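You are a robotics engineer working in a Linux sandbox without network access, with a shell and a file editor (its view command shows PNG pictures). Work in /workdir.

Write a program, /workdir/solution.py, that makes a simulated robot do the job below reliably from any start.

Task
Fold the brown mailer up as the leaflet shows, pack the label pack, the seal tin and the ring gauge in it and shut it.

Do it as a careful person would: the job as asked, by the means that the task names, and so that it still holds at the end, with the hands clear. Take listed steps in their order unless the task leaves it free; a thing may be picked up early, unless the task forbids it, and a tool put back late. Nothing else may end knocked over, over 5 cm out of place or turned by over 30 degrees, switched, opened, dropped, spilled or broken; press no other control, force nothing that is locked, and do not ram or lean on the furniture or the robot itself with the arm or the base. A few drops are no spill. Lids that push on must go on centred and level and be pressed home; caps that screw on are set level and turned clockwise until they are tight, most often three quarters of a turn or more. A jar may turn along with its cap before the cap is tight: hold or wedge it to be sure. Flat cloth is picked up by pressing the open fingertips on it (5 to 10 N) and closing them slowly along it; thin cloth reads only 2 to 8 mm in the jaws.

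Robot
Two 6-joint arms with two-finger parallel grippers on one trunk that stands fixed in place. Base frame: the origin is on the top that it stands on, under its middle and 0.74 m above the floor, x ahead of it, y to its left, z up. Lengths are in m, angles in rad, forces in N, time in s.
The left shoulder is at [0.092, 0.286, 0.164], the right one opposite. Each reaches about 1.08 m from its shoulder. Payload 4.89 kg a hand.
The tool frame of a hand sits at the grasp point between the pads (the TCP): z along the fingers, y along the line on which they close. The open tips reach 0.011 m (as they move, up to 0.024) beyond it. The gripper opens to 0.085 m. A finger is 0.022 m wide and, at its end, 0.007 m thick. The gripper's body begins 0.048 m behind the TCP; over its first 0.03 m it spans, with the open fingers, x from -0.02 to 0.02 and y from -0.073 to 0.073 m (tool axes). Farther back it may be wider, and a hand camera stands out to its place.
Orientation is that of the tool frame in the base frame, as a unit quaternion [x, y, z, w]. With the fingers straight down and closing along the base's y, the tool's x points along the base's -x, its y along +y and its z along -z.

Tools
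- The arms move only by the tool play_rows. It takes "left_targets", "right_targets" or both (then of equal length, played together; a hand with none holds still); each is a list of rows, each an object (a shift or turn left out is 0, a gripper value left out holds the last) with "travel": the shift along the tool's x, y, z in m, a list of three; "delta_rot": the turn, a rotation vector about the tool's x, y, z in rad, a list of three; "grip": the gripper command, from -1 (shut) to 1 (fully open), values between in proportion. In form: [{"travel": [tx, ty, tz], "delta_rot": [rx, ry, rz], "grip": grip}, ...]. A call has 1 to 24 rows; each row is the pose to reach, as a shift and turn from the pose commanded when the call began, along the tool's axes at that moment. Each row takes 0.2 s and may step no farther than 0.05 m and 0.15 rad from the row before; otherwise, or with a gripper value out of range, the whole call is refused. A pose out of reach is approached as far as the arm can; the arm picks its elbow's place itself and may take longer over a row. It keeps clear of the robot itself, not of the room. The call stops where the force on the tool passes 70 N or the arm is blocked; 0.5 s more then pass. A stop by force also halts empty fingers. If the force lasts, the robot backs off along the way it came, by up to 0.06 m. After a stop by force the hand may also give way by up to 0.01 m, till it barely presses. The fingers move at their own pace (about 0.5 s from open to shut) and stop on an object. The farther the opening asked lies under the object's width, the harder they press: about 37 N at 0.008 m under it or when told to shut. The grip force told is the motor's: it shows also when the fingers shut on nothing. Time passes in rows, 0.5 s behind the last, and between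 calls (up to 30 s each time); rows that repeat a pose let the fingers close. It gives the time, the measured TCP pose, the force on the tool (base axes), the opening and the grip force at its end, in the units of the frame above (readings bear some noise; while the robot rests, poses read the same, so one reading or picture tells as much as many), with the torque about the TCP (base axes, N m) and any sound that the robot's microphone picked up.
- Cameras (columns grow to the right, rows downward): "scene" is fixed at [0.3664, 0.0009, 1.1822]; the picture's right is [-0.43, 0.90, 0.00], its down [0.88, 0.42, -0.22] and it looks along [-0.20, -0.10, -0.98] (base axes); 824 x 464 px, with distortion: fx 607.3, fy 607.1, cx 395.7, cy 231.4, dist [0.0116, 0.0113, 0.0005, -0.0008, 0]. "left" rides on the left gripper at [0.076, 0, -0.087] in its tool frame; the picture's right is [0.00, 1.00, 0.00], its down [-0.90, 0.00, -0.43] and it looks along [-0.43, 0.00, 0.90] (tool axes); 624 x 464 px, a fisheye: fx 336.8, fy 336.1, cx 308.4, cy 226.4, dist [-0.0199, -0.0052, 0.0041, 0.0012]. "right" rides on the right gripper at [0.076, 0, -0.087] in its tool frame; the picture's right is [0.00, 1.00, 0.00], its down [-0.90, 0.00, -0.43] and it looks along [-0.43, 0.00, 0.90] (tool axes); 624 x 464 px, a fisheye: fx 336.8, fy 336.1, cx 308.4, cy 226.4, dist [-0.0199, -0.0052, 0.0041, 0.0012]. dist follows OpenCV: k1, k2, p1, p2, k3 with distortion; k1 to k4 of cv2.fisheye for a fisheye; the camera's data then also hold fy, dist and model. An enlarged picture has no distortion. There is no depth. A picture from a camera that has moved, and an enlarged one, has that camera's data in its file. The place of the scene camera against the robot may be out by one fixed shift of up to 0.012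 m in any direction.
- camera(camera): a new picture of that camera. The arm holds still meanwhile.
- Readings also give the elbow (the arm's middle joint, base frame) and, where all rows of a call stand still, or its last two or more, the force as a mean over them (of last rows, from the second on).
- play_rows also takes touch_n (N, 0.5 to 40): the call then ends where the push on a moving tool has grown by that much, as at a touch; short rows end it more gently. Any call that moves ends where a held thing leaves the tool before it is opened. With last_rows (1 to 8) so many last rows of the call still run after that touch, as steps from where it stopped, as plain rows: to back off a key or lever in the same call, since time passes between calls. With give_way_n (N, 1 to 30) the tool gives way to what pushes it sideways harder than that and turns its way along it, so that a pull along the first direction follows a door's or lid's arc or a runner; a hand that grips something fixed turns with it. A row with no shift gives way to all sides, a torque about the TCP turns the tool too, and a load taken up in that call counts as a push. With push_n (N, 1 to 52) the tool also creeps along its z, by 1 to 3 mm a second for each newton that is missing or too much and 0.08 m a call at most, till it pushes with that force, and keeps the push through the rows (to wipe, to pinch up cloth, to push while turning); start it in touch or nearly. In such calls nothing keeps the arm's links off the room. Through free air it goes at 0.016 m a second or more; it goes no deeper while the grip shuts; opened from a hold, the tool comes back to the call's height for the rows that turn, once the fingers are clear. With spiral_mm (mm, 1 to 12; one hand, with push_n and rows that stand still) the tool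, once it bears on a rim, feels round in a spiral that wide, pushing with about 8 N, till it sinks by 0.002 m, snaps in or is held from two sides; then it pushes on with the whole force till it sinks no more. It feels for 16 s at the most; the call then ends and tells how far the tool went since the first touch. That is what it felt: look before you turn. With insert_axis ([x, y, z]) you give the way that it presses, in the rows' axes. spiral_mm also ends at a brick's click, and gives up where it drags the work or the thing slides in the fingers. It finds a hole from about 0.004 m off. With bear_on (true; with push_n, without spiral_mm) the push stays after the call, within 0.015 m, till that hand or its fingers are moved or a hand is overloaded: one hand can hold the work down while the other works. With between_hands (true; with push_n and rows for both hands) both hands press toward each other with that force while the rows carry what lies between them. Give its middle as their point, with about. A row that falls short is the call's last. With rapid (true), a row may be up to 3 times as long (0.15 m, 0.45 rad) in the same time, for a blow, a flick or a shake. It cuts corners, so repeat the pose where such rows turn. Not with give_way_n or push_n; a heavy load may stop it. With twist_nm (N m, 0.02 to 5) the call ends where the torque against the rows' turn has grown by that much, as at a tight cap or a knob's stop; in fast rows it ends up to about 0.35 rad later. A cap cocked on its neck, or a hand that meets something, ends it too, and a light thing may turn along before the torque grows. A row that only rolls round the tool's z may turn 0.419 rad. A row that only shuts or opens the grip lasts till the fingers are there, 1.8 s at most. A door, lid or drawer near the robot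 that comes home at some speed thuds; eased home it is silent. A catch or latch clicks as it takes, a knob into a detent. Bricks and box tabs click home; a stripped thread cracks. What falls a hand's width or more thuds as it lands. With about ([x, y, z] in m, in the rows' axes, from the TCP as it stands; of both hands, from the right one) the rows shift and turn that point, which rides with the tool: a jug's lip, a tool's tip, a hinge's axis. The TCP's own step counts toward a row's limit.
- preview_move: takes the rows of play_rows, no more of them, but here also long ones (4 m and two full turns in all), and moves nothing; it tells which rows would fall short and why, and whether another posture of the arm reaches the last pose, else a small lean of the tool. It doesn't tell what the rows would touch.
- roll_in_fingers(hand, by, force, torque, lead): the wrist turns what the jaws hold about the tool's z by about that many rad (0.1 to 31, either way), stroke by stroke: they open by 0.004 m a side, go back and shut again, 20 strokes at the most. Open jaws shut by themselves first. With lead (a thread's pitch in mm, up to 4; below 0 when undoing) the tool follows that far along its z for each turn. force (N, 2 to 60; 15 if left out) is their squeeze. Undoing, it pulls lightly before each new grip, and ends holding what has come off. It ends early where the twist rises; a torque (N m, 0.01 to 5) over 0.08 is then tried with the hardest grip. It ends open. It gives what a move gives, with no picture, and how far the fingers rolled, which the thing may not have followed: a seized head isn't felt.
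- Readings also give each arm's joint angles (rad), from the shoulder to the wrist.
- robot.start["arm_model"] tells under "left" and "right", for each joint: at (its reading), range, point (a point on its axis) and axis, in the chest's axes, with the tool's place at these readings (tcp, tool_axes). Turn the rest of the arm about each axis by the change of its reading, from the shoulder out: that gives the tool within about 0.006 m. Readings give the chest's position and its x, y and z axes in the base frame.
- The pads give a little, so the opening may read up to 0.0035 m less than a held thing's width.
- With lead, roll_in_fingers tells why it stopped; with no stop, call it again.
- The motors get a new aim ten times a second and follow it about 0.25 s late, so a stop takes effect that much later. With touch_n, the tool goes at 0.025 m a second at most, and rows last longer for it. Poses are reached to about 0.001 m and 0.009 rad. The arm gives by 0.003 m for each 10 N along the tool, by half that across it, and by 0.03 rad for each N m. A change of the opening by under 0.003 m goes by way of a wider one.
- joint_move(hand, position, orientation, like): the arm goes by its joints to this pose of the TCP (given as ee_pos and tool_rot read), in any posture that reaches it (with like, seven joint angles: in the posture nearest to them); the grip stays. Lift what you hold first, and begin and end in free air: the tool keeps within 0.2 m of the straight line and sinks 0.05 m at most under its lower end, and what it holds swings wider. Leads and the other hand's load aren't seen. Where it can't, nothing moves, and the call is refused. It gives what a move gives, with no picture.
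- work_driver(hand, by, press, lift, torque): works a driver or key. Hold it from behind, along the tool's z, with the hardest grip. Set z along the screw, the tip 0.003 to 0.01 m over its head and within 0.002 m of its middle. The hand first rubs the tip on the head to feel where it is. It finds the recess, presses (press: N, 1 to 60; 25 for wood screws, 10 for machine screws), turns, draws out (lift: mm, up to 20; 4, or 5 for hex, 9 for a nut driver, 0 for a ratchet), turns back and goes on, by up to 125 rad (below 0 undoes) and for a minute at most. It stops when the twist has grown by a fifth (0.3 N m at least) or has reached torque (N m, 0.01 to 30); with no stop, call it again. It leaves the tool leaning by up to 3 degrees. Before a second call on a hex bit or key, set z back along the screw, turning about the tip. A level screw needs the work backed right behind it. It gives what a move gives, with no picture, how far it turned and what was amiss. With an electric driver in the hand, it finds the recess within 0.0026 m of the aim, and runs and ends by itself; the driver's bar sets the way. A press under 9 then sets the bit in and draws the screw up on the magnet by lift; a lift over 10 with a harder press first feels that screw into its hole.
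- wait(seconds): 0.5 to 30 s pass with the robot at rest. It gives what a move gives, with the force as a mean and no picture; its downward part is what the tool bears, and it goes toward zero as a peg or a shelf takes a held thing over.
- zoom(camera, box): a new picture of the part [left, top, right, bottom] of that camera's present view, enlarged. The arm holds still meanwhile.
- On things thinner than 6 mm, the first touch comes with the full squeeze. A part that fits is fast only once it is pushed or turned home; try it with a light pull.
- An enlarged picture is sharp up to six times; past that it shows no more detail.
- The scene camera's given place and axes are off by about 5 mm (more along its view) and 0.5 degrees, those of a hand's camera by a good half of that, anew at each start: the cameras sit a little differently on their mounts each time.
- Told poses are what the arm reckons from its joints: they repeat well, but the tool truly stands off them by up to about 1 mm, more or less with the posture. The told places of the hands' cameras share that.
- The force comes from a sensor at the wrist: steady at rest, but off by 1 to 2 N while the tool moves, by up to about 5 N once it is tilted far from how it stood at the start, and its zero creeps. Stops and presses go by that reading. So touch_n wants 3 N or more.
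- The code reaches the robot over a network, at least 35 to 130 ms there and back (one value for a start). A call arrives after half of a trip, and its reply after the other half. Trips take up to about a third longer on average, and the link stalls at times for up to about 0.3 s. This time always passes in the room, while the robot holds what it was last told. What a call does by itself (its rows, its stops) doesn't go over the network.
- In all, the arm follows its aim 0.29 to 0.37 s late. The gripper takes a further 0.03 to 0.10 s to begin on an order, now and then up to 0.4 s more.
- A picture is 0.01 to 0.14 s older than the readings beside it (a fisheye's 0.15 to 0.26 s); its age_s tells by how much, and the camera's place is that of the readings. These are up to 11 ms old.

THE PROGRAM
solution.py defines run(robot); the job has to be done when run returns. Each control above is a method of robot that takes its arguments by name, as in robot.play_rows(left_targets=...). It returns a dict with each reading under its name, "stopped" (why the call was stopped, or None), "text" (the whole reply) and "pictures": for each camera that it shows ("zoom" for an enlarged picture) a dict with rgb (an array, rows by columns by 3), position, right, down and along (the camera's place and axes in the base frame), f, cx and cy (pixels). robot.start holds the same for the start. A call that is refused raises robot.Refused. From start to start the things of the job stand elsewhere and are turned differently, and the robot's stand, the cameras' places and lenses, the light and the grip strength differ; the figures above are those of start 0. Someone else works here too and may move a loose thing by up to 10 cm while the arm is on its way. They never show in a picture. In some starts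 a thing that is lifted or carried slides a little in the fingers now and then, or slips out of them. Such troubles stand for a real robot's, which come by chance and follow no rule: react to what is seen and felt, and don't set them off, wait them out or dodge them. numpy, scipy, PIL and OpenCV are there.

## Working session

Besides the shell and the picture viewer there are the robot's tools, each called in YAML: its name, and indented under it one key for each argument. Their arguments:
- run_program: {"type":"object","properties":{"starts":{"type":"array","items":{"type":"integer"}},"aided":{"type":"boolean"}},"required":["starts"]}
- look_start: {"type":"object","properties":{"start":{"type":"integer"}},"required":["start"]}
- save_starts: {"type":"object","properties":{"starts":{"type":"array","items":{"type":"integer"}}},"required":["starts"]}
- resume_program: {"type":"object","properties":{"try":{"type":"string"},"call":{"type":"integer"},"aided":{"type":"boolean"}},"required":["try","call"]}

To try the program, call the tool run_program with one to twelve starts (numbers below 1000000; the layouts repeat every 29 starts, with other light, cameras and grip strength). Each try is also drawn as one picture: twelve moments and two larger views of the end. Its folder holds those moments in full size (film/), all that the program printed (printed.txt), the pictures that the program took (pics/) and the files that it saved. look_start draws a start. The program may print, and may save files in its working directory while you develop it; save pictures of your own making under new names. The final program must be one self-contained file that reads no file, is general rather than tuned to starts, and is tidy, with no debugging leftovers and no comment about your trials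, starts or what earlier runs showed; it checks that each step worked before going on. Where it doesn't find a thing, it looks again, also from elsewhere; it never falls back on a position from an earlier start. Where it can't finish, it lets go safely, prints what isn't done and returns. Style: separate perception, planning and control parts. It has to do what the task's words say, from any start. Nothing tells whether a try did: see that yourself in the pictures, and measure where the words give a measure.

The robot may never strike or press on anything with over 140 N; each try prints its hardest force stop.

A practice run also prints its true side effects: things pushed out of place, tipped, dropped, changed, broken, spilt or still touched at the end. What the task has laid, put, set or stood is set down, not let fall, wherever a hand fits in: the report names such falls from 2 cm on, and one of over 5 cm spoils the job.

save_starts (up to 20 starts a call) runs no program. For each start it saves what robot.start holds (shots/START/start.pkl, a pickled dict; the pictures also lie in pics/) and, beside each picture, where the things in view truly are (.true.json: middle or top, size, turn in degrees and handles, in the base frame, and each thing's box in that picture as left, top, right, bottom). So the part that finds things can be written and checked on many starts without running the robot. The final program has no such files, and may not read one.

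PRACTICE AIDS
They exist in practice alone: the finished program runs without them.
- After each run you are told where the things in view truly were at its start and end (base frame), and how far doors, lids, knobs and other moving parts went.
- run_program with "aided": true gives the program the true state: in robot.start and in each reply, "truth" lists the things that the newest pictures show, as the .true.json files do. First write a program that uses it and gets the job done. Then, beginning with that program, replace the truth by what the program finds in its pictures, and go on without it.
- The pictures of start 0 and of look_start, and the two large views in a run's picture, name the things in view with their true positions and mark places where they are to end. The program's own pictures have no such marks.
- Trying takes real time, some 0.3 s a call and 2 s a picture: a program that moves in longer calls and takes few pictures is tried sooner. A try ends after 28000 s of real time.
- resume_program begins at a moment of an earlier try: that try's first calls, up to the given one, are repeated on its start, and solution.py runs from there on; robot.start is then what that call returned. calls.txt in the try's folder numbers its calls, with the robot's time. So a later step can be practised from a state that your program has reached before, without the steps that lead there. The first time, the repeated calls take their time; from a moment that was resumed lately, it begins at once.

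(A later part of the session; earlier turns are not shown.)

```bash
cd /workdir && cat src/b_perception.py
```

```text
# ======================================================================================
# Perception
# ======================================================================================

# Colours are told by two ratios that hardly change with shade: warmth, log(R / B), and greenness, log(G / sqrt(R B)).
TINTS = np.array([(1, -0.5), (0, 1), (-1, -0.5)], np.float32)
TABLE_TINT = (-0.30, 0.12)
CARD_WARMTH = 0.29  # halfway between the card and the floor of the room
IS_CARD, IS_TABLE, IS_BLUE, IS_RED, IS_GREY, IS_EDGE = range(6)


def soft(value):
    """From 0 to 1 as the value goes from -1 to 1."""
    return np.clip(0.5 + value / 2, 0, 1)


def grid(*axes):
    return np.stack(np.meshgrid(*axes, indexing='ij'), -1).reshape(-1, len(axes))


def robot_spheres(world):
    """Both arms and the mast as spheres in the base frame."""
    spheres, capsules = [], [(MAST[0][0], MAST[1][0], MAST[2])]
    for hand in HANDS:
        starts, ends, radii = arm_capsules(arm_points(hand, world.joints[hand]))
        capsules.append((starts[0, :8], ends[0, :8], radii[:8] + 6))
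        own = hand_spheres(world.opening[hand])
        spheres.append([*SHOULDER[:2] * MIRROR[hand][:2], 10, 78])
        spheres.append(np.column_stack([apply(tool_poses(hand, world.joints[hand])[0], own[:, :3]), own[:, 3] + 2]))
    for starts, ends, radii in capsules:
        for start, end, radius in zip(starts, ends, radii):
            spheres.append(np.linspace((*start, radius), (*end, radius), int(np.linalg.norm(end - start) / 20) + 2))
    return np.vstack(spheres)


class View:
    """A picture from a hand's fisheye camera."""

    def __init__(self, hand, picture, world):
        axes = np.stack([picture[name] for name in ('right', 'down', 'along')], 1)
        self.hand = hand
        self.told = self.camera = pose(Rotation.from_matrix(axes).as_matrix(), 1000 * np.array(picture['position']))
        self.focal, self.centre = np.array([picture['f'], picture['fy']]), np.array([picture['cx'], picture['cy']])
        self.bend = [*picture['dist'][::-1], 1]
        self.size = np.array(picture['rgb'].shape[1::-1])
        self.depth = self.free_depth(robot_spheres(world))
        self.kinds = self.layers = None

    def free_depth(self, spheres):
        """For each block of 4 x 4 pixels, how far the camera sees before the robot is in the way."""
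        columns, rows = (np.arange(1.5, extent, 4) for extent in self.size)
        flat = (grid(rows, columns)[:, ::-1] - self.centre) / self.focal
        radius, angles = np.linalg.norm(flat, axis=1), np.linspace(0, 1.4, 60)
        angle = np.interp(radius, angles * np.polyval(self.bend, angles ** 2), angles)
        rays = np.column_stack([flat * (np.sin(angle) / np.maximum(radius, 1e-6))[:, None], np.cos(angle)])
        depth = np.where((angle < 1.05) & (flat[:, 1] < 0.54), 1e4, 0).astype(np.float32)  # corners and palm
        for centre, size in zip(apply(np.linalg.inv(self.told), spheres[:, :3]), spheres[:, 3]):
            distance = np.linalg.norm(centre)
            if distance > size + 25:
                hit = rays @ centre > np.sqrt(distance ** 2 - size ** 2)
                depth[hit] = np.minimum(depth[hit], distance - size)
        return cv2.erode(depth.reshape(len(rows), len(columns)), np.ones((3, 3)), borderValue=0)

    def balance(self, rgb, cast):
        """Take the camera's colour cast off, and grade how much each pixel looks like each kind of surface."""
        warmth, green = np.moveaxis(np.log(rgb) @ TINTS - cast.astype(np.float32), -1, 0)
        red, blue = soft((-0.12 - green) / 0.08) * soft(warmth / 0.1), soft((-warmth / 2 - green - 0.17) / 0.08)
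        slopes = [cv2.Sobel(np.log(rgb), -1, *order) / 8 for order in ((1, 0), (0, 1))]
        slope = np.hypot(*slopes).max(-1)
        self.kinds = np.stack([
            soft((warmth - CARD_WARMTH) / 0.08) * (1 - red),
            soft((-0.15 - warmth) / 0.08) * soft((green - 0.05) / 0.04),
            blue, red, soft((0.19 - abs(warmth - 0.03)) / 0.08) * soft((0.07 - abs(green)) / 0.04),
            slope / (slope + 0.06)], -1).astype(np.float16)
        # Red less blue mixes linearly across a blurred edge, and is positive only on card.
        redness = rgb[..., 0] - np.exp(CARD_WARMTH + cast[0]) * rgb[..., 2]
        self.layers = np.stack([redness, rgb.mean(-1), self.kinds[..., IS_CARD]], -1).astype(np.float32)

    def project(self, points, camera=None):
        camera = self.camera if camera is None else camera
        local = (points - camera[:3, 3]) @ camera[:3, :3]
        radius = np.maximum(np.hypot(local[..., 0], local[..., 1]), 1e-6)
        angle = np.minimum(np.arctan2(radius, local[..., 2]), 1.4)
        return self.centre + self.focal * local[..., :2] * (angle * np.polyval(self.bend, angle ** 2) / radius)[..., None]

    def find(self, points):
        """The row and column of each point, and whether it is in view past the robot."""
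        column, row = np.moveaxis(np.clip(self.project(points), 0, self.size - 1).round().astype(int), -1, 0)
        return row, column, self.depth[row // 4, column // 4] > np.linalg.norm(points - self.camera[:3, 3], axis=-1)

    def edge_evidence(self, edges, reach):
        """For each edge and each shift across it by up to reach pixels: how much the picture looks like that edge."""
        shifts = np.arange(-reach - 3, reach + 4)
        spots = (edges.pixel[:, None] + shifts[:, None] * edges.across[:, None]).astype(np.float32)
        along = (edges.across[:, None, ::-1] * (1, -1)).astype(np.float32)
        profile = sum(cv2.remap(self.layers, spots + step * along, None, cv2.INTER_LINEAR,
                                borderMode=cv2.BORDER_REPLICATE) for step in (-1.5, 0, 1.5)) / 3
        redness, light, card = np.moveaxis(profile, -1, 0)
        level = light[:, 2:-4] + light[:, 4:-2]
        outline = np.maximum(redness[:, 2:-4] - redness[:, 4:-2], 0) / level * (1 - card[:, 6:])
        inner = abs(light[:, 2:-4] - light[:, 4:-2]) / level
        step = np.where(edges.outline[:, None], outline, inner) * card[:, :-6]
        return step / (step + np.where(edges.outline, 0.025, 0.08)[:, None])


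# ---- what the card should look like ----

def blank_rim():
    """Points along the panels' outlines, without the thumb notch and the tabs: panel number, place, normal."""
    rim = []
    for number, (name, panel) in enumerate(PANELS.items()):
        for start, end, normal in zip(panel.outline, np.roll(panel.outline, -1, 0), EDGES[name][0]):
            count = max(1, round(np.linalg.norm(end - start) / 6))
            for x, y in np.linspace(start, end, 2 * count + 1)[1::2]:
                if not (abs(x) < 14 and y < -120 or abs(x) > 230 and 17 < abs(y) < 42):
                    rim.append((number, (x, y, 0), (*normal, 0)))
    return [np.array(column) for column in zip(*rim)]


RIM_PANEL, RIM_PLACE, RIM_NORMAL = blank_rim()
# Edges in a view: on which panel and where, their pixels and outward directions there,
# and whether they stand against the background (outline) or against other card.
Edges = namedtuple('Edges', 'panel place pixel across outline')


def placed_panels(box, angles):
    return box @ np.array(list(panel_frames(angles).values()))


def on_panels(frames, panel, place):
    return np.einsum('nij,nj->ni', frames[panel, :3, :3], place) + frames[panel, :3, 3]


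def card_depth(frames, eye, points):
    """How far from the eye the ray through each point first meets the card."""
    shares = np.full(len(points), np.inf)
    for back, (normals, offsets) in zip(np.linalg.inv(frames), EDGES.values()):
        start, ray = apply(back, eye), (points - eye) @ back[:3, :3].T
        for face in (0, CARD):
            share = (face - start[2]) / np.where(ray[:, 2] == 0, 1e-9, ray[:, 2])
            inside = ((start[:2] + share[:, None] * ray[:, :2]) @ normals.T < offsets).all(1) & (share > 0)
            shares = np.where(inside, np.minimum(shares, share), shares)
    return shares * np.linalg.norm(points - eye, axis=1)


def visible_edges(view, frames, panels=PANELS):
    """The edges of these panels that should show in a view."""
    chosen = np.isin(RIM_PANEL, [number for number, name in enumerate(PANELS) if name in panels])
    panel, place, eye = RIM_PANEL[chosen], RIM_PLACE[chosen], view.camera[:3, 3]
    out, face = np.einsum('nij,nj->ni', frames[panel, :3, :3], RIM_NORMAL[chosen]), frames[panel, :3, 2]
    ray = on_panels(frames, panel, place + UP * CARD / 2) - eye
    across = np.cross(ray, np.cross(out, face))
    across *= np.sign((across * out).sum(1))[:, None] / np.linalg.norm(across, axis=1)[:, None]
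    place = place + np.outer((across * face).sum(1) > 0, UP * CARD)
    points = on_panels(frames, panel, place)
    depths = card_depth(frames, eye, np.vstack([points - across, points + 4 * across]))
    before, beyond = depths.reshape(2, -1) - np.linalg.norm(points - eye, axis=1)
    shows = (before > -12) & (beyond > 10) & view.find(points)[2] & view.find(points + 4 * across)[2]
    pixel = view.project(points)
    along = view.project(points + np.cross(out, face)) - pixel
    normal = along[:, ::-1] * (1, -1) / np.linalg.norm(along, axis=1)[:, None]
    normal *= np.sign((normal * (view.project(points + across) - pixel)).sum(1))[:, None]
    return Edges(*(column[shows] for column in (panel, place, pixel, normal, np.isinf(beyond))))


def match_edges(view, edges, reach):
    """The pixel near each edge where the picture shows it best, and how well."""
    evidence = view.edge_evidence(edges, reach + 1)
    shifts = np.arange(-reach, reach + 1)
    before, here, after = evidence[:, :-2], evidence[:, 1:-1], evidence[:, 2:]
    peaks = here * ((here >= before) & (here >= after))
    best = np.arange(len(peaks)), (peaks * (1 - 0.4 * (shifts / reach) ** 2)).argmax(1)
    fine = (after - before)[best] / 2 / np.maximum((2 * here - before - after)[best], 1e-6)
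    return edges.pixel + (shifts[best[1]] + np.clip(fine, -0.5, 0.5))[:, None] * edges.across, peaks[best]


def robust_step(misses, weights, state, spread, scale):
    """One Gauss-Newton step that ignores outliers, for a state that is expected within spread of zero."""
    here = misses(state)
    slopes = np.column_stack([(misses(state + 0.01 * unit) - here) / 0.01 for unit in np.eye(len(state))])
    step = np.zeros(len(state))
    for _ in range(6):
        trust = weights / (1 + ((here + slopes @ step) / scale) ** 2) ** 2
        step = -np.linalg.solve(slopes.T * trust @ slopes + np.diag(spread ** -2.0),
                                slopes.T * trust @ here + state / spread ** 2)
    return state + step


# Probes are points in an object's frame, each with a kind of surface that should (weight > 0) or should not be there.
Probes = namedtuple('Probes', 'points kind weight')


def join_probes(*groups):
    """Probes from groups of (points, kind, weight of the whole group)."""
    return Probes(np.vstack([points for points, _, _ in groups]),
                  np.concatenate([[kind] * len(points) for points, kind, _ in groups]).astype(int),
                  np.concatenate([[weight / max(len(points), 1)] * len(points) for points, _, weight in groups]))


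def probe_scores(view, probes, frames):
    """For each frame of the object, how well the probes fit (-1 to 1), and the share of them that is in view."""
    results = []
    for part in np.array_split(frames, 1 + len(frames) * len(probes.points) // 50000):
        row, column, seen = view.find(probes.points @ part[:, :3, :3].transpose(0, 2, 1) + part[:, None, :3, 3])
        fit = (2 * view.kinds[row, column, probes.kind].astype(np.float32) - 1) * seen
        results.append(np.stack([fit @ probes.weight, seen @ abs(probes.weight)]))
    return np.concatenate(results, 1) / abs(probes.weight).sum()


def frames_around(frame, reach, step, turn_reach=0, turn_step=1):
    shifts = np.arange(-reach, reach + 0.01, step)
    places = np.pad(grid(shifts, shifts), ((0, 0), (0, 1))) + frame[:3, 3]
    spins = np.array([turn(UP, yaw) @ frame[:3, :3] for yaw in np.arange(-turn_reach, turn_reach + 0.01, turn_step)])
    return pose(spins[:, None], places).reshape(-1, 4, 4)


def box_probes(view, box, angles, margin):
    """Card inside the mailer's outline and none outside it, each by a margin."""
    frames, eye = placed_panels(box, angles), view.camera[:3, 3]
    inside, outside = (on_panels(frames, RIM_PANEL, RIM_PLACE + way * margin * RIM_NORMAL) for way in (-1, 1))
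    free = np.flatnonzero(np.isinf(card_depth(frames, eye, outside)))[::max(1, int(margin / 3))]
    back = np.linalg.inv(box)
    return join_probes((apply(back, inside[free]), IS_CARD, 1), (apply(back, outside[free]), IS_CARD, -1))


# ---- what the things should look like ----

def thing_rim(name, inset, height=THING_HEIGHT):
    """Points round a thing, inside its outline by inset."""
    length, width = SIZES[name]
    if length == width:
        flat = np.exp(1j * np.radians(np.arange(0, 360, 12))) * (width / 2 - inset)
    else:
        corners = np.array(rectangle(-1, 1, -1, 1)) * (length / 2 - inset, width / 2 - inset) @ (1, 1j)
        flat = np.concatenate([np.linspace(a, b, 10)[1:-1] for a, b in zip(corners, np.roll(corners, -1))])
    return np.column_stack([flat.real, flat.imag, np.full(len(flat), height)])


def thing_probes(name, eye, margin):
    """A thing's own colour just inside its outline as seen from the eye (in its frame), and not just outside it."""
    top, foot = thing_rim(name, -margin), thing_rim(name, -margin, 0)
    near = ((top - thing_rim(name, 0)) * (eye - top)).sum(1) > 0
    outside = np.where(near[:, None], foot, top)
    if name == 'label pack':
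        inside = np.vstack([thing_rim(name, 2), thing_rim(name, 2, 3)[near]])
        return join_probes((inside, IS_BLUE, 1), (outside, IS_BLUE, -1))
    if name == 'seal tin':
        return join_probes((thing_rim(name, 1.8), IS_RED, 1), (outside, IS_RED, -1))
    band = np.vstack([thing_rim(name, 3), thing_rim(name, 8)])
    return join_probes((band, IS_GREY, 1), (top, IS_GREY, -0.7), (thing_rim(name, 5.7), IS_EDGE, -0.8),
                       (thing_rim(name, 0), IS_EDGE, 0.6), (thing_rim(name, 11.5), IS_EDGE, 0.5))


class Eyes:
    """Measures in the pictures of the hands' cameras and enters the results in the world."""

    def __init__(self, robot, arms, world):
        self.robot, self.arms, self.world = robot, arms, world
        self.casts, self.mounts = {}, {hand: np.eye(4) for hand in HANDS}

    def shoot(self, hand):
        self.arms.wait(0.5)
        return self.develop(hand, self.arms.note(self.robot.camera(camera=hand))['pictures'][hand])

    def develop(self, hand, picture):
        """A camera's first picture, which shows much of the table, tells its colour cast."""
        view = View(hand, picture, self.world)
        rgb = cv2.GaussianBlur(picture['rgb'].astype(np.float32), (0, 0), 0.7) + 4
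        if hand not in self.casts:
            row, column, seen = view.find(grid(np.arange(0, 260, 10), np.arange(-600, 600, 10), [0]))
            tints = np.log(rgb[row[seen], column[seen]]) @ TINTS
            self.casts[hand] = np.median(tints[tints[:, 0] < np.percentile(tints[:, 0], 50)], 0) - TABLE_TINT
        view.camera = view.told @ self.mounts[hand]
        view.balance(rgb, self.casts[hand])
        return view

    def find_table_edge(self, views):
        """The table's front edge runs along y; it is where the table's colour ends."""
        xs, ys = np.arange(150, 760, 2), np.arange(-520, 521, 10)
        votes = np.zeros(len(xs))
        for view in views:
            row, column, seen = view.find(grid(xs, ys, [0]))
            kinds = view.kinds[row, column].astype(float)
            votes += (seen * (2 * kinds[:, IS_TABLE] + kinds[:, IS_CARD] - 1)).reshape(len(xs), -1).sum(1)
        self.world.table_edge = float(xs[np.cumsum(votes).argmax()])

    def scan_box(self, views, frames, margin):
        """The frames for the mailer, the most likely first."""
        world = self.world
        probes = [box_probes(view, frames[len(frames) // 2], world.angles, margin) for view in views]
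        return frames[np.argsort(-sum(probe_scores(*pair, frames)[0] for pair in zip(views, probes)))]

    def search_box(self, views, around, reach, turn_reach):
        rough = self.scan_box(views, frames_around(around, reach, 16, turn_reach, 8), 16)
        near = np.concatenate([frames_around(frame, 12, 4, 6, 2) for frame in rough[:4]])
        self.world.box = self.scan_box(views, near, 6)[0]

    def fit_box(self, views, spreads, with_mounts=False):
        """Fit the mailer's place and its creases' angles, each expected within a spread, to the edges in the views;
        if asked, also how the cameras sit. Returns the share of the outline that is found where it should be."""
        world, creases = self.world, list(spreads)
        box, angles, mounts = world.box, dict(world.angles), dict(self.mounts)
        spread = np.array([20, 20, 10, *spreads.values()] + [1.8, 1.8, 4, 0.18, 0.18, 0.18] * 2 * with_mounts)

        def model(state):
            bent = {**angles, **{name: angles[name] + change for name, change in zip(creases, state[3:])}}
            moves = state[-12:].reshape(2, 6) if with_mounts else np.zeros((2, 6))
            return box @ flat_pose(*state[:3]), bent, {
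                hand: mounts[hand] @ pose(turn(move[3:], 1), move[:3]) for hand, move in zip(HANDS, moves)}

        def misses(state):
            place, bent, cameras = model(state)
            frames = placed_panels(place, bent)
            return np.concatenate([
                ((view.project(on_panels(frames, edges.panel, edges.place), view.told @ cameras[view.hand]) - pixel)
                 * edges.across).sum(1) for view, edges, pixel, _ in matches])
        state = np.zeros(len(spread))
        for reach, scale in ((10, 8), (8, 5), (6, 4), (4, 3), (3, 2), (3, 2)):
            frames = placed_panels(world.box, world.angles)
            shown = [(view, visible_edges(view, frames)) for view in views]
            matches = [(view, edges, *match_edges(view, edges, reach)) for view, edges in shown if len(edges.panel)]
            if not matches:
                return 0.0
            outline = np.concatenate([edges.outline for _, edges, _, _ in matches])
            quality = np.concatenate([match[3] for match in matches])
            state = robust_step(misses, quality ** 2 * np.where(outline, 0.5, 0.2), state, spread, scale)
            world.box, world.angles, self.mounts = model(state)
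            for view in views:
                view.camera = view.told @ self.mounts[view.hand]
        return ((abs(misses(state)) < 2) & (quality > 0.35))[outline].sum() / max(outline.sum(), 40)

    def find_mailer(self, views):
        self.search_box(views, flat_pose(220, 0, 0), 320, 180)
        return self.fit_box(views, {}) > 0.4

    def calibrate(self, views):
        return self.fit_box(views, {}, True) > 0.7

    def scan_crease(self, views, crease):
        """Find the angle at which the edges of a flap show best; the expected one is preferred.
        A side wall is tried both flat and rolled over."""
        world, names = self.world, family(crease)[:3 if 'outer' in crease else 1]
        options = np.arange(-6, 118, 3.0)[:, None]
        if 'outer' in crease:
            options = [(fold, 0.45 * roll, 0.55 * roll) for fold in range(0, 91, 5) for roll in (0, 110, 145, 180)]
        expected = np.array([world.angles[name] for name in names])

        def score(angles):
            frames = placed_panels(world.box, {**world.angles, **dict(zip(names, angles))})
            shown = [(view, visible_edges(view, frames, family(crease))) for view in views]
            return (sum((view.edge_evidence(edges, 2).max(1) - 0.35).sum() for view, edges in shown if len(edges.panel))
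                    - min(((angles - expected) ** 2).mean() / 36, 6))
        world.angles.update(zip(names, max([expected, *options], key=score)))

    def track(self, views, creases):
        """Follow the mailer and the creases that have just been worked; search if they are not where expected."""
        world = self.world
        creases = [name for name in creases if name not in world.locked]
        spreads = {name: 12 if name in creases else 2.5 for name in PANELS
                   if PANELS[name].parent and 'top' not in name and name not in world.locked}
        expected, results = (world.box, world.angles), []
        for reach, turn_reach in ((0, 0), (16, 8), (128, 48)):
            world.box, world.angles = expected[0], dict(expected[1])
            if reach:
                self.search_box(views, world.box, reach, turn_reach)
            for crease in creases:
                self.scan_crease(views, crease)
            results.append((self.fit_box(views, spreads), world.box, world.angles))
            if results[-1][0] > 0.8:
                break
        self.share, box, angles = max(results, key=lambda result: result[0])
        world.box, world.angles = (box, angles) if self.share > 0.5 else expected
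        return self.share > 0.72

    def sees_shut(self, view):
        """Whether a low view shows no card just above the far rim, where a lid that is ajar would stand out."""
        world, eye = self.world, view.camera[:3, 3]
        far = -np.sign(apply(np.linalg.inv(world.box), eye)[0])
        row, column, seen = view.find(apply(world.box, grid([82 * far], np.arange(-50, -25, 3), [81])))
        self.last = view.kinds[row, column, IS_CARD]
        return seen.all() and view.kinds[row, column, IS_CARD].mean() < 0.4

    def resting(self, name, places):
        """The places, each at the height at which the thing would lie there: on the table, in the box, on the pile."""
        world, places = self.world, places * (1, 1, 0)
        heights = CARD * (abs(apply(np.linalg.inv(world.box), places)) < (90, 56, 1)).all(1)
        for other in itertools.takewhile(name.__ne__, SIZES):
            if other in world.things:
                over = (abs(apply(np.linalg.inv(world.things[other]), places)[:, :2]) < np.array(SIZES[other]) / 2).all(1)
                heights = np.maximum(heights, over * (world.things[other][2, 3] + THING_HEIGHT))
        return places + np.outer(heights, UP)

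    def thing_scores(self, view, name, frames, margin):
        """How well a thing would fit the view at each of some frames that lie close together."""
        world, eye, frame = self.world, view.camera[:3, 3], frames[len(frames) // 2]
        probes = thing_probes(name, apply(np.linalg.inv(frame), eye), margin)
        points = apply(frame, probes.points)
        shows = card_depth(placed_panels(world.box, world.angles), eye, points) > np.linalg.norm(points - eye, axis=1) - 8
        if not shows.any():
            return np.zeros(len(frames))
        return probe_scores(view, Probes(*(column[shows] for column in probes)), frames)[0] * np.sqrt(shows.mean())

    def spot_thing(self, views, name, places):
        """Look for a thing at these places; enter it in the world and return its score if it is there."""
        is_round, found = SIZES[name][0] == SIZES[name][1], []
        spins = np.array([turn(UP, yaw) for yaw in range(0, 180, 180 if is_round else 20)])
        frames = pose(spins[:, None], self.resting(name, places)).reshape(-1, 4, 4)
        rough = Probes(*(column[::2] for column in thing_probes(name, 1e4 * UP, 9)))
        for view in views:
            scores = probe_scores(view, rough, frames)[0]
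            for _ in range(3):
                frame = frames[scores.argmax()]
                scores[np.linalg.norm(frames[:, :3, 3] - frame[:3, 3], axis=1) < 20] = -1
                for margin, search in ((5, (12, 2, 12, 3)), (3, (3, 1, 3, 1))):
                    near = frames_around(frame, *search[:2 if is_round else 4])
                    frame = near[self.thing_scores(view, name, near, margin).argmax()]
                found.append((sorted(self.thing_scores(each, name, frame[None], 4)[0] for each in views), frame))
        scores, frame = max(found, key=lambda candidate: sum(candidate[0][-3:]))
        self.last = scores
        if scores[-1] > 0.45:
            self.world.things[name] = frame
        return scores[-1] > 0.45

    def find_things(self, views, names):
        places = grid(np.arange(-60, min(self.world.table_edge, 520), 7), np.arange(-720, 720, 7), [0])
        for name in names:
            self.spot_thing(views, name, places)

    def locate(self, view, name):
        """Measure a thing from close by."""
        return self.spot_thing([view], name, frames_around(self.world.things[name], 120, 4)[:, :3, 3])
```

```bash
cd /workdir && cat src/y_dev.py && cat dev/B dev/R dev/FA dev/P dev/ed.py dev/st.py && cat dev/fake.py
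```

```text
# ---- dev layer ----
import pickle, base64, time
np.set_printoptions(precision=1, suppress=True, linewidth=200)
LAYOUTS = {0: (198, -28, 347), 1: (286, 8, 397), 2: (193, 69, 397), 3: (247, 50, 346), 4: (317, 65, 397), 5: (254, 73, 399), 6: (318, -11, 397), 7: (269, -115, 446), 8: (172, 20, 396), 9: (288, -131, 395), 10: (171, -48, 347), 11: (299, 96, 397), 12: (260, -38, 397), 13: (287, -54, 397), 14: (146, 78, 700), 15: (229, 24, 348), 16: (331, -148, 446), 17: (215, 23, 397), 18: (241, 39, 397), 19: (160, 14, 397), 20: (70, -179, 247), 21: (278, -13, 397), 22: (194, -115, 348), 23: (194, 63, 444), 24: (171, 260, 347), 25: (251, -17, 397), 26: (212, -58, 448), 27: (238, -62, 347), 28: (214, -100, 397)}
TRUTH, SEEN_AT, RECORDS, VIEWS = {}, {}, [], []
MODE = 'own'
class Spy:
    def __init__(s, robot): s.r = robot; s.n = 0; s.seen = []; s.start = s.see(robot.start); s.Refused = robot.Refused
    def see(s, r):
        t = r.get('truth')
        if t:
            s.seen = []
            for th in (t['things'] if isinstance(t, dict) else t): TRUTH[th['name']] = th; SEEN_AT[th['name']] = s.n; s.seen.append(th['name'])
        return r
    def __getattr__(s, name):
        def call(**k):
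            s.n += 1; r = s.see(getattr(s.r, name)(**k))
            x = [l for l in r['text'].split('\n') if not l.startswith(('left_', 'right_', 'time', 'chest', 'taken', 'left joints allow', 'right joints allow', 'pictures', 'stops so far'))]
            if any(x) and not globals().get('FAKE') and name not in ('zoom', 'camera'): print('  #', s.n, name, ' | '.join(x)[:200])
            return r
        return call
def short(n): return ''.join(w[0] for w in n.split()) if n != 'lid' else 'lid'
def true_angles(): return {n: TRUTH['brown mailer ' + n]['now'] for n in PANELS if 'brown mailer ' + n in TRUTH and 'now' in TRUTH['brown mailer ' + n]}
def true_box():
    m = TRUTH['brown mailer']; c = np.array(m['centre']) * 1000; yaw = m['yaw']
    frames = panel_frames(true_angles()); a, b = [], []
    for n in ('left outer wall', 'right outer wall', 'front wall', 'back wall'):
        t = TRUTH.get('brown mailer ' + n)
        if t and SEEN_AT['brown mailer ' + n] == SEEN_AT['brown mailer']: a.append(PANELS[n].out[:2] * PANELS[n].hinge); b.append(np.array(t['pivot'][:2]) * 1000 - c[:2])
    if a and not m['tilt']:
        z = sum(complex(*q) * complex(*p).conjugate() for p, q in zip(a, b)); fine = np.degrees(np.angle(z))
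        yaw += np.clip((fine - yaw + 180) % 360 - 180, -0.5, 0.5)
    return flat_pose(c[0], c[1], yaw)
def true_thing(n): return pose(turn(UP, TRUTH[n]['yaw']), np.array(TRUTH[n]['centre']) * 1000 - (0, 0, 8))
def belief(w): return copy.deepcopy({k: getattr(w, k) for k in ('box', 'angles', 'locked', 'table_edge', 'things', 'loads', 'joints', 'opening')})
class TruthEyes:
    def __init__(s, robot, arms, world): s.robot, s.arms, s.world = robot, arms, world
    def shoot(s, hand):
        if not globals().get('FAKE'): s.arms.wait(0.5)
        s.arms.note(s.robot.camera(camera=hand)); return dict(hand=hand)
    def find_table_edge(s, views):
        c = np.array(TRUTH['brown mailer']['centre'][:2]) * 1000
        s.world.table_edge = min(LAYOUTS.values(), key=lambda l: np.hypot(*(c - l[:2])))[2]
    def find_mailer(s, views): s.world.box = true_box(); return True
    def calibrate(s, views): s.world.box = true_box(); return True
    def find_things(s, views, names):
        for n in names:
            if n in TRUTH and not (globals().get('FAKE') and n in s.__dict__.setdefault('had', set())): s.world.things[n] = true_thing(n)
            s.__dict__.setdefault('had', set()).add(n)
    def sees_shut(s, view): return True
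    def locate(s, view, name):
        if not globals().get('FAKE'): s.world.things[name] = true_thing(name)
        return True
    def track(s, views, creases):
        if not globals().get('FAKE'): s.world.box = true_box(); s.world.angles.update(true_angles())
        elif 'ear' in STEP[0] or 'front wall' in STEP[0] and s.world.angles['back wall'] > 50: s.world.angles.update({'back wall': 71, 'front wall': 81})
        return True
def recorded(cls):
    class Recorded(cls):
        def shoot(s, hand):
            view = cls.shoot(s, hand)
            if not globals().get('FAKE'):
                p = dict(s.arms.reading['pictures'][hand]); p['png'] = cv2.imencode('.png', p.pop('rgb'))[1]
                (view.__dict__ if hasattr(view, '__dict__') else view)['id'] = len(VIEWS); VIEWS.append((None, dict(hand=hand, picture=p, call=s.robot.n, time=s.arms.reading['time'], tool=s.arms.pose(hand), belief=belief(s.world), truth=copy.deepcopy(TRUTH), seen_at=dict(SEEN_AT), box=true_box() if 'brown mailer' in TRUTH else None)))
            return view
    def wrap(name):
        def call(s, views, *more):
            ids = [getattr(v, 'id', -1) for v in (views if isinstance(views, list) else [views])]
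            before = belief(s.world); t = time.process_time(); result = getattr(cls, name)(s, views, *more)
            RECORDS.append(dict(name=name, views=ids, args=more, before=before, after=belief(s.world), result=result, step=STEP[0]))
            if cls is not TruthEyes and 'brown mailer' in TRUTH: report(s, s.world, name, more, result, time.process_time() - t)
            return result
        return call
    for name in ('find_table_edge', 'find_mailer', 'calibrate', 'find_things', 'locate', 'track', 'sees_shut'): setattr(Recorded, name, wrap(name))
    return Recorded
def report(eyes, w, name, args, result, cpu):
    out = []
    if name in ('find_mailer', 'calibrate', 'track') and w.box is not None:
        d = np.linalg.inv(true_box()) @ w.box; out += [d[:2, 3], round(yaw_of(d), 1), '%.2f' % getattr(eyes, 'share', 0)]
        for n in (args[0] if args else ()): out.append('%s %.0f/%.0f' % (short(n), w.angles[n], true_angles().get(n, np.nan)))
    if name == 'sees_shut': out += [result, eyes.last]
    if name == 'find_table_edge': out.append(round(w.table_edge))
    for n in (args[0] if name == 'find_things' else args if name == 'locate' else ()):
        if n in w.things and n in TRUTH and result is not False: d = np.linalg.inv(true_thing(n)) @ w.things[n]; out += [short(n), d[:3, 3], round((yaw_of(d) + 90) % 180 - 90) if n == 'label pack' else '']
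        else: out += [short(n), 'not found']
    print('  see', name, *out, *(['cpu %.0f' % cpu] if cpu > 3 else []))
LAST = {}
def log(job, tag, *more):
    a = job.arms; B = job.world.box
    if globals().get('FAKE'): return
    ch = {short(n): round(v) for n, v in true_angles().items() if abs(v - LAST.get(n, 0)) > 1.5}
    LAST.update({n: v for n, v in true_angles().items() if short(n) in ch})
    F = [np.round(B[:3, :3].T @ a.force(h)).astype(int).tolist() for h in HANDS]; box = ()
    if 'brown mailer' in TRUTH:
        m = TRUTH['brown mailer']; off = apply(np.linalg.inv(B), np.array(m['centre']) * 1000)
        if np.abs(off - (0, 0, 2)).max() > 1.6 or m['tilt'] or abs(m['yaw'] - yaw_of(B)) > 1: box = 'box', np.round(off).astype(int), round(m['yaw'] - yaw_of(B)), m['tilt']
    print(f"{a.robot.n} {a.reading['time']:.0f}s {tag}", *[round(m, 1) if isinstance(m, float) else m for m in more], 'F', *[str(f).replace(' ', '') for f in F], ' '.join(f'{k}={v}' for k, v in ch.items()), *box)
Job.log = log
STEP, STATES, BRIEF = [''], [], []
def job_state(job):
    a = job.arms
    return copy.deepcopy(dict(world=belief(job.world), aim=a.aim, asked=a.asked, call=a.robot.n, truth=TRUTH, seen_at=SEEN_AT, job={k: tuple(v) if isinstance(v, Hold) else v for k, v in job.__dict__.items() if k not in ('world', 'arms', 'eyes', 'look', 'let_go')},
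                              eyes={k: v for k, v in job.eyes.__dict__.items() if k not in ('world', 'arms', 'robot')}))
def restore(job, s):
    job.world.__dict__.update(s['world']); job.arms.aim, job.arms.asked, job.arms.robot.n = s['aim'], s['asked'], s['call']
    job.__dict__.update(s['job']); job.holding = job.holding and Hold(*job.holding); job.eyes.__dict__.update(s['eyes'])
    for k, v in s['truth'].items(): TRUTH.setdefault(k, v); SEEN_AT.setdefault(k, -1)
    if globals().get('FAKE'):
        for h in HANDS: job.arms.robot.r.put(h, s['aim'][h]); job.arms.robot.r.state[h + '_grip_width'] = s['asked'][h] / 1000
_achieve, _survey = Job.achieve, Job.survey
def survey(job):
    if not globals().get('STATE'): return _survey(job)
    job.past = pickle.loads(base64.b64decode(STATE)); past = job.past; restore(job, past[0]); job.past = past
    job.look = job.let_go = lambda *a: None
def achieve(job, what, is_done, step, hands, creases=()):
    past = job.__dict__.pop('past', None)
    if past:
        STATES.append(past.pop(0))
        if past: restore(job, past[0]); job.past = past; return
        restore(job, STATES.pop()); del job.look, job.let_go; job.arms.note(job.arms.robot.start if not globals().get('FAKE') else job.arms.robot.r.state)
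    if globals().get('STOP') and what.startswith(STOP): raise Failed('dev stop')
    STATES.append(job_state(job)); STEP[0] = what; tries = []
    print('==', len(STATES) - 1, what, job.arms.robot.n)
    try: _achieve(job, what, is_done, lambda h: (tries.append(h), step(h)), hands, creases)
    finally:
        job.log('after')
        if len(tries) != 1: BRIEF.append(f'{len(STATES) - 1}:{short(what)}x{len(tries)}')
        save()
def save():
    try:
        a, b = pickle.dumps(STATES), dict(views=[v for _, v in VIEWS], records=RECORDS)
        if not globals().get('FAKE'): open('states.pkl', 'wb').write(a); pickle.dump(b, open('seen.pkl', 'wb'))
        else: pickle.dumps(b)
    except Exception as e: print('SAVE', repr(e))
Job.survey, Job.achieve = survey, achieve
_run = run
def run(robot):
    global Eyes
    Eyes = recorded(TruthEyes if MODE == 'truth' or globals().get('FAKE') else Eyes); spy = Spy(robot)
    try: _run(spy)
    finally:
        save()
        if not globals().get('FAKE') and not globals().get('STATE'): print(' ' * 1900); import resource; print('MB', resource.getrusage(resource.RUSAGE_SELF).ru_maxrss // 1024, 'cpu', round(time.process_time()))
        print('BRIEF', *BRIEF, 'last', len(STATES) - 1, STEP[0])
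def why(world, hand, joints, opening, angles, touching, with_other=True):
    p = arm_points(hand, joints); starts, ends, radii = mine = arm_capsules(p); i, j = OWN_PAIRS
    own = (segment_gaps(starts[:, i], ends[:, i], starts[:, j], ends[:, j]) - radii[i] - radii[j]).min(1)
    theirs = arm_capsules(arm_points(OTHER[hand], world.joints[OTHER[hand]]))
    c = {'own': own - 44, 'mast': (capsule_gap(mine, MAST) - 10) / 2}
    if with_other: c['other'] = (capsule_gap(mine, theirs) - 20) / 2
    global panel_frames
    keep, things, edge = panel_frames, world.things, world.table_edge
    frames = keep(angles)
    try:
        panel_frames = lambda a: {}; world.things = {}; c['table'] = room_slack(world, hand, p, opening, angles, touching); world.table_edge = -1e9
        for n, t in things.items(): world.things = {n: t}; c[n] = room_slack(world, hand, p, opening, angles, touching)
        world.things = {}
        for n in frames: panel_frames = lambda a: {n: frames[n]}; c[short(n)] = room_slack(world, hand, p, opening, angles, touching)
    finally: panel_frames, world.things, world.table_edge = keep, things, edge
    return c
def tell(world, T):
    R = world.box[:3, :3].T @ T[:3, :3]; z = -R[:, 2]; t = np.degrees(np.arccos(z[2])); d = z[:2] / max(1e-6, np.hypot(*z[:2])) * t
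    x = turn((-d[1], d[0], 0), -1) @ R[:, 0]
    return '(%d,%d|%d)' % (round(d[0]), round(d[1]), round(np.degrees(np.arctan2(x[1], x[0]))))
_plan_stroke = plan_stroke
def plan_stroke(world, hand, keys, with_other=True, sway=()):
    try: c, poses = _plan_stroke(world, hand, keys, with_other, sway)
    except Failed as e:
        if globals().get('WHY'):
            key = keys[int(str(e).split('pose ')[1].split()[0]) - 1]; T = world.box @ pose(key.rotations, key.places); q, room = joints_for(hand, T); ok = (room > 0.04) & (key.cost < 50)
            print('  why', e, key.angles, 'reachable', ok.sum())
            if ok.any():
                c = why(world, hand, q[ok], key.opening, {**world.angles, **key.angles}, key.touching, with_other); m = np.min(list(c.values()), 0)
                for i in np.argsort(-m)[:3]: print('    ', tell(world, T[ok][i]), {k: round(float(v[i]), 1) for k, v in c.items() if v[i] < 3})
        raise
    if globals().get('WHY'): print('  plan', hand, round(c, 1), ' '.join(k for k, _ in itertools.groupby(tell(world, T) for T in poses)))
    return c, poses
_plan_travel = plan_travel
def plan_travel(world, hand, goal, opening):
    try: return _plan_travel(world, hand, goal, opening)
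    except Failed:
        for n, q in (('from', world.joints[hand][None]), ('to', joints_for(hand, goal)[0])):
            print('  travel', n, np.round(np.degrees(q[0])), apply(np.linalg.inv(world.box) @ tool_poses(hand, q)[0], (0, 0, 24)), {k: round(float(v[0]), 1) for k, v in why(world, hand, q, opening, world.angles, ()).items() if v[0] < 8})
        raise
_plan_fixed = plan_fixed
def plan_fixed(hand, key, panel, scenes, with_other=True):
    try: c, poses = _plan_fixed(hand, key, panel, scenes, with_other)
    except Failed as e:
        if globals().get('WHY'):
            on = np.linalg.inv(panel_frames(scenes[0].angles)[panel]) @ pose(key.rotations, key.places)
            for n, sc in enumerate(scenes):
                T = sc.frame(panel) @ on; q, room = joints_for(hand, T); ok = (room > 0.04) & (key.cost < 50)
                if not ok.any(): print('  scene', n, 'unreachable'); continue
                w = why(sc.imagine(joints={OTHER[hand]: np.atleast_2d(sc.joints[OTHER[hand]])[-1]}), hand, q[ok], key.opening, sc.angles, key.touching, with_other); m = np.min(list(w.values()), 0); i = m.argmax()
                print('  scene', n, (m > 0).sum(), tell(sc, T[ok][i]), {k: round(float(v[i]), 1) for k, v in w.items() if v[i] < 3})
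        raise
    if globals().get('WHY'): print('  fixed', hand, panel, round(c, 1), tell(scenes[0], poses[0]), np.round(apply(np.linalg.inv(scenes[0].box) @ poses[0], (0, 0, 24))))
    return c, poses
#!/bin/bash
# B [extra files]: dev build (with logging layer)
cd /workdir; P=""; [ -f src/b_perception.py ] && P=src/b_perception.py
cat src/a_model.py $P src/c_plan.py src/c2_keys.py src/d_control.py src/e_job.py src/z_run.py src/y_dev.py "$@" > solution.py; python3 -m py_compile solution.py
#!/bin/bash
# R try N [tail] : build with the saved states up to step N of that try
cd /workdir; dev/B $3; f=$(find runs/$1* -name "states.pkl" | head -1)
python3 -c "
import pickle,base64;d=pickle.load(open('$f','rb'))[:$2+1];print('call',d[-1]['call']);open('solution.py','a').write('STATE = %r\n'%base64.b64encode(pickle.dumps(d)).decode())"
#!/bin/bash
# offline run over layouts
cd /workdir; export OMP_NUM_THREADS=1; mkdir -p /tmp/fa; cp solution.py /tmp/fa/sol.py
echo ${@:-$(seq 0 28)} | tr ' ' '\n' | xargs -P2 -I{} sh -c 'SOL=/tmp/fa/sol.py /usr/bin/env python3 dev/fake.py {} > /tmp/fa/{}.txt 2>&1'
for s in ${@:-$(seq 0 28)}; do echo "$s: $(grep -v -E '^(==|The mailer is)' /tmp/fa/$s.txt | uniq | tail -7 | cut -c1-170 | tr '\n' '|' | sed 's/Not done[^|]*//')"; done
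#!/bin/bash
PYTHONPATH=$PYTHONPATH:/workdir/dev OMP_NUM_THREADS=1 python3 "$@"
def sub(f,*pairs):
    f='/workdir/src/'+f; s=open(f).read()
    for a,b in zip(pairs[::2],pairs[1::2]):
        assert s.count(a)==1,(f,s.count(a),a)
        s=s.replace(a,b)
    open(f,'w').write(s)
def cut(f,a,b,new):
    f='/workdir/src/'+f; s=open(f).read(); i=s.index(a); j=s.index(b,i) if b else len(s); open(f,'w').write(s[:i]+new+s[j:])
"""load the solution and a saved state: from st import *; job=state('038_start5',19)"""
import sys,os,pickle; sys.path.insert(0,'/workdir/dev'); os.environ['OMP_NUM_THREADS']='1'
from fake import *
g=load_solution(); g['FAKE']=True; g['WHY']=True; globals().update({k:v for k,v in g.items() if not k.startswith('__')})
def state(run,n):
    S=pickle.load(open(f'/workdir/runs/{run}/states.pkl','rb'))[n]
    g['Eyes']=g['TruthEyes']; F=Fake(g,int(run.split('start')[1])%29); job=g['Job'](g['Spy'](F)); g['restore'](job,S); job.arms.note(F.state); return job
def ang(w): return {g['short'](k):round(v) for k,v in w.angles.items()}
"""kinematic stand-in for the robot, to try the planning offline"""
import pickle, json, time, sys
def load_solution():
    g={}; exec(compile(open(__import__('os').environ.get('SOL','/workdir/solution.py')).read(),'solution.py','exec'),g); return g
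class Fake:
    class Refused(Exception): pass
    def __init__(s,g,start,box=None):
        import numpy as np
        s.g=g; s.np=np; d=pickle.load(open(f'/workdir/shots/{start}/start.pkl','rb')); T={}
        sys.path.insert(0,'/workdir/dev'); import layouts; T=layouts.truth(start)
        T={k:v for k,v in T.items() if not k.startswith('brown mailer ')}
        if box: T['brown mailer'].update(centre=[box[0]/1000,box[1]/1000,.002],yaw=box[2])
        d['truth']=list(T.values()); s.start=d; s.state={k:v for k,v in d.items() if k!='pictures'}; s.state['text']=''; s.state['stopped']=None
        s.cmd={h:g['pose'](g['Rotation'].from_quat(d[h+'_tool_rot']).as_matrix(),1000*np.array(d[h+'_ee_pos'])) for h in g['HANDS']}
        s.trace=[]
        g['Arms'].press=lambda *a,**k:0.0
    def pinch(s,h):
        import inspect
        names=[f.function for f in inspect.stack(0)]
        if 'drive_home' in names and 'unpinch' not in names: s.state['text']='click click'
        return ('pinch' in names or 'start_back' in names) and 'travel' not in names
    def put(s,h,T):
        g=s.g; s.cmd[h]=T; q,room=g['joints_for'](h,T)
        if room[0]<0: print('   FAKE: out of range',h,q)
        s.state.update({h+'_ee_pos':(T[:3,3]/1000).tolist(),h+'_tool_rot':g['Rotation'].from_matrix(T[:3,:3]).as_quat().tolist(),h+'_joint angles':s.np.insert(q[0],2,0).tolist()})
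    def play_rows(s,**k):
        s.state['text']=''
        g=s.g; np=s.np
        for h in g['HANDS']:
            rows=k.get(h+'_targets')
            if rows:
                C=s.cmd[h]; prev=C
                for r in rows:
                    T=C@g['pose'](g['Rotation'].from_rotvec(r['delta_rot']).as_matrix(),1000*np.array(r['travel']))
                    d,a=g['apart'](prev,T); assert d<50 and a<0.15,(d,a); prev=T
                s.put(h,T); w=(rows[-1]['grip']+1)/2*0.085; was=s.state[h+'_grip_width']; s.state[h+'_grip_width']=0.052 if w==0 and (was==0.052 or was>0.08 and T[2,3]<45) else (0.0095 if s.state.update() or s.pinch(h) and s.state["text"] else 0.003) if w==0 and s.pinch(h) else w; s.state['time']+=0.2*len(rows)+0.7
        return dict(s.state)
    def joint_move(s,hand,position,orientation,like=None):
        s.put(hand,s.g['pose'](s.g['Rotation'].from_quat(orientation).as_matrix(),1000*s.np.array(position))); return dict(s.state)
    def wait(s,seconds): s.state['text']=''; s.state['time']+=seconds; return dict(s.state)
    def zoom(s,**k): return dict(s.state)
    def camera(s,**k): return dict(s.state,pictures=s.start['pictures'])
if __name__=='__main__':
    g=load_solution(); t=time.time()
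    box=[float(v) for v in sys.argv[2].split(',')] if len(sys.argv)>2 else None
    import os; g['FAKE']=True; g['WHY']=bool(os.environ.get('WHY'))
    F=Fake(g,int(sys.argv[1]),box); g['run'](F); import resource; print('MB',resource.getrusage(resource.RUSAGE_SELF).ru_maxrss//1024,'cpu',round(time.time()-t,1),'sim',round(F.state['time']))
```

```bash
cd /workdir && sed -n 1,60p runs/044_start82/printed.txt | cut -c1-220; grep -n "would meet" -r runs/044_*/printed.txt | cut -c1-260
```

```text
  see find_table_edge 346
  see find_mailer [3.9 2.3] -0.0 0.00 cpu 3
  see calibrate [0.8 0.4] 0.1 0.00
  see find_things lp [-3.8  1.4  0. ] 0 st [1.2 0.8 0. ]  rg [ 1.3 -2.5  0. ]  cpu 8
  places [353.   0.] [321.   0.]
== 0 moving the label pack aside 28
  see locate lp [ 0. -0.  0.] -1
35 83s grip right 52.0 F [1,-2,-1] [0,0,1] 
41 93s felt 1.7 F [0,-2,0] [-1,0,3] 
  see locate lp [-0. -1.  0.] -1
  see track [0.9 0.2] 0.0 0.98
51 107s after F [1,-1,0] [2,-1,3] 
== 1 moving the ring gauge aside 51
  see locate rg [-0.3 -1.   0. ] 
57 120s grip left 52.7 F [-1,0,1] [2,-1,3] 
64 132s felt 2.7 F [-2,1,3] [2,-1,3] 
  see locate rg [0. 0. 0.] 
  see track [0.8 0.1] 0.1 0.98
74 147s after F [0,-1,-1] [2,-2,3] 
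== 2 folding the front wall 74
  see track [0.4 0.1] 0.2 0.99
85 171s table 0.3 F [5,2,29] [0,0,3] 
87 174s edge 5.0 F [5,3,29] [1,-14,1] 
88 176s start F [5,3,29] [1,-11,2] fw=29
89 177s drop F [5,4,29] [1,0,1] fw=8
91 180s edge 5.8 F [4,3,29] [1,-15,2] 
92 183s lifted F [4,3,28] [1,-6,3] fw=57
  see track [ 0.5 -0.3] 0.3 0.98 fw 65/64
101 203s after F [0,-1,-1] [2,-1,3] fw=64
== 3 folding the back wall 101
105 216s slid F [1,-1,-1] [0,0,0] 
112 236s tipped F [3,5,27] [1,-6,4] fw=70 bw=52 box [-1 23 47] -1 52
116 245s down F [1,-1,-1] [0,0,3] fw=86 bw=19 box [-1  7  3] 0 23
  see track [ 0.6 -0.7] 0.4 0.92 bw 20/18 fw 65/64
124 259s after F [0,0,7] [2,-1,2] fw=64
== 4 folding the back wall 124
135 299s over F [3,-1,7] [-12,3,8] bw=11 lid=36 tf=9 rbe=3 row=4 box [ 166 -113   12] 30 11
  see track [-86.6 180.8] -30.1 0.14 bw 87/11
  # 142 play_rows heard: thud
  see track [-312.2  -10.1] 50.9 0.04 fw 65/64 bw 87/11 lid -3/27 tf 1/1 lfe -0/0 lbe -1/0 llw 4/1 low -2/0 rfe 2/2 rbe 0/2 rlw 0/-1 row 1/4 cpu 20
154 335s after F [0,-1,-1] [2,-2,2] lid=27 tf=1 box [ 205 -236 -691] -51 174
Giving up: the mailer is not seen lying on the table as it should. Not done: fold the mailer up; pack the label pack; pack the seal tin; pack the ring gauge; shut the mailer
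                                                                                                                                                                                                                            
MB 208 cpu 50
BRIEF last 4 folding the back wall
runs/044_start41/printed.txt:82:  # 240 play_rows left hand out of reach, approached as far as the arm can: row 2 (row 2: the arm would meet the other arm; short by 0.011 m and 0.017 rad)
runs/044_start41/printed.txt:84:  # 247 play_rows left hand out of reach, approached as far as the arm can: row 2 (row 2: the arm would meet the other arm; short by 0.011 m and 0.0 rad)
runs/044_start41/printed.txt:87:  # 257 play_rows left hand out of reach, approached as far as the arm can: row 12 (row 12: the arm would meet the other arm; short by 0.003 m and 0.0 rad)
```

```bash
cd /workdir && grep -v "^  see" runs/044_start47/printed.txt | cut -c1-200 | head -120
```

```text
  places [353. -40.] [341. -40.]
== 0 folding the front wall 26
36 79s table -0.1 F [8,1,29] [0,1,2] 
39 84s edge 5.3 F [7,5,29] [-2,-14,0] fw=2
40 85s start F [7,6,29] [-2,-11,1] fw=29
41 87s drop F [6,6,29] [0,0,0] fw=8
42 88s edge 5.3 F [6,6,29] [1,-11,1] fw=10
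43 91s lifted F [6,7,29] [0,-7,3] fw=57
52 112s after F [1,0,1] [-2,2,-1] fw=64
== 1 folding the back wall 52
56 124s slid F [0,-1,0] [-3,1,-1] fw=62
63 143s tipped F [1,0,-1] [-4,6,30] fw=43 bw=65 box [ 0 33 53] 0 66
67 151s down F [0,-2,1] [0,0,0] fw=62 bw=28 box [0 0 2] 0 1
76 169s after F [0,-1,1] [-1,7,27] 
== 2 folding the back wall 76
87 207s over F [0,3,9] [0,5,26] bw=139 lid=-5 lbe=-6 llw=-13 rbe=-6 box [ 0 -3  2] 0 0
91 217s after F [0,0,1] [0,5,26] bw=80 lid=0 lbe=-1 llw=-1 rbe=-1 box [2 1 2] 0 0
== 3 sliding the mailer 91
91 217s after F [0,0,1] [0,5,26]  box [2 1 2] 0 0
== 4 folding the front wall 91
101 247s over F [0,-2,7] [0,4,26] fw=142 lfe=-11 rfe=-11 box [2 1 2] 0 0
105 255s after F [0,-1,1] [0,4,26] fw=84 lfe=-1 rfe=-1 box [2 0 2] 0 0
== 5 folding the right back ear 105
110 279s over F [1,-2,1] [0,3,26] bw=75 rbe=156 box [ 2 -1  2] -1 0
115 291s after F [0,-1,1] [0,3,25] rbe=92 box [2 1 2] -1 0
== 6 folding the right front ear 115
118 310s over F [1,2,1] [-2,3,25] fw=78 rfe=156 box [1 3 2] 0 0
122 318s after F [0,0,0] [-1,3,25] rfe=92
== 7 folding the left back ear 122
132 355s over F [1,4,26] [-1,0,0] bw=71 lbe=158 box [ 1 -3  2] 0 0
136 362s after F [0,4,25] [-2,2,-1] lbe=93
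== 8 folding the left front ear 136
139 382s over F [0,3,25] [-2,1,0] lfe=156
143 390s after F [0,3,25] [-2,1,-1] lfe=92
== 9 folding the right outer wall 149
155 417s tipped F [0,0,0] [0,0,2] fw=89 row=53 box [42  0 82] 0 56
164 432s after F [0,-1,1] [-2,1,0] fw=85 row=26
== 10 locking the right outer wall 164
169 448s upright F [-1,0,1] [0,0,1] bw=89 box [ 2 -3  2] 0 0
173 465s rolling F [0,0,2] [-1,0,1] row=90 rwt=92 riw=10 box [ 1 -4  2] 0 0
174 468s rolled F [0,-1,-2] [-1,0,2] lid=2 rfe=90 rbe=90 rwt=70 riw=106 box [ 3 -4  4] 0 1
175 470s pinch 9.2 F [2,-1,-3] [-2,0,2] riw=110 box [ 1 -5  4] 0 2
178 474s down F [3,0,21] [-1,0,1] lid=1 rwt=76 riw=105 box [ 0 -4  2] 0 0
  # 179 play_rows heard: click, click
195 508s after F [0,0,1] [-2,1,-1] rwt=80 riw=100
== 11 folding the left outer wall 195
201 528s tipped F [-2,1,-1] [0,0,0] fw=89 low=53 lwt=2 box [-40   0  82] 0 56
210 546s after F [-1,0,1] [-2,1,-1] low=26
== 12 locking the left outer wall 210
214 557s upright F [0,1,0] [-2,1,0]  box [ 1 -2  2] 0 0
218 574s rolling F [2,1,0] [0,-1,2] low=90 lwt=92 liw=10 box [ 2 -3  2] 0 0
219 578s rolled F [0,1,2] [0,0,-2] lid=2 lfe=90 lbe=90 lwt=69 liw=109 box [-1 -3  3] 0 1
220 579s pinch 9.2 F [0,1,2] [0,0,-2]  box [-1 -3  3] 0 1
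222 582s down F [-4,0,0] [1,2,18] lwt=71 box [ 0 -3  2] 0 0
  # 223 play_rows heard: click, click
223 584s down F [-4,0,0] [0,5,28] lwt=80 liw=100 box [ 0 -3  2] 0 0
235 609s after F [0,0,1] [-1,1,0] 
== 13 sliding the mailer 235
235 609s after F [0,0,1] [-1,1,0] 
== 14 packing the label pack 235
242 631s grip left 52.0 F [-1,-1,0] [0,-1,0] 
248 643s felt 1.8 F [0,0,3] [0,-1,1] 
259 664s after F [0,0,1] [-2,1,0] 
== 15 packing the seal tin 259
  travel from [-13.   4. 104.  61.  53.  28.] [-161.9  -89.8  249. ] {}
  travel to [  66.   58.   40.   86.   81. -145.] [414.9 115.9  49.3] {}
  travel from [-13.   4. 104.  61.  53.  28.] [-161.9  -89.8  249. ] {}
  travel to [  66.   58.   40.   86.   81. -145.] [414.9 115.9  49.3] {}
266 700s grip right 51.1 F [0,0,0] [0,0,0] 
272 712s felt 2.2 F [0,0,0] [0,0,2] 
283 732s after F [0,0,1] [-2,1,-1] 
== 16 packing the ring gauge 283
289 745s grip left 52.7 F [0,0,1] [-2,1,-1] 
295 758s felt 2.0 F [0,0,2] [-2,1,-1] 
305 775s after F [-1,0,1] [-2,1,-1] 
== 17 folding the right lid wing 305
312 806s over F [1,-1,1] [-1,0,0] lid=-1 tf=2 rlw=157 box [ 1 -5  2] 0 0
322 824s after F [-1,0,1] [-2,1,-1] rlw=93
== 18 folding the left lid wing 322
329 855s over F [2,0,0] [-2,-1,-1] llw=153 box [ 2 -4  2] 1 0
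339 872s after F [-1,0,1] [-3,1,-1] llw=91
== 19 folding the tuck flap 339
350 908s tucked F [0,2,25] [-4,1,0] tf=103
360 928s after F [-1,0,1] [-2,1,0] tf=60
== 20 shutting the lid 360
369 954s astride F [1,4,27] [-1,-1,2] lid=2 tf=75
370 958s 36 F [1,3,27] [0,1,3] lid=32 tf=91
  # 371 play_rows stopped in row 5 (right hand): the held thing left the tool; the commanded pose is now the measured one
373 964s swung F [2,7,27] [-1,-3,2] lid=48 tf=124
374 966s entered F [2,6,26] [-2,-1,2] lid=64 tf=113
375 969s home F [2,6,27] [-1,0,3] lid=91 tf=89
388 1011s after F [0,1,1] [-2,1,0] bw=91
The mailer is folded, packed and shut.
                                                                                                                                                                                                        
MB 210 cpu 98
BRIEF 3:stmx0 13:stmx0 last 20 shutting the lid
```

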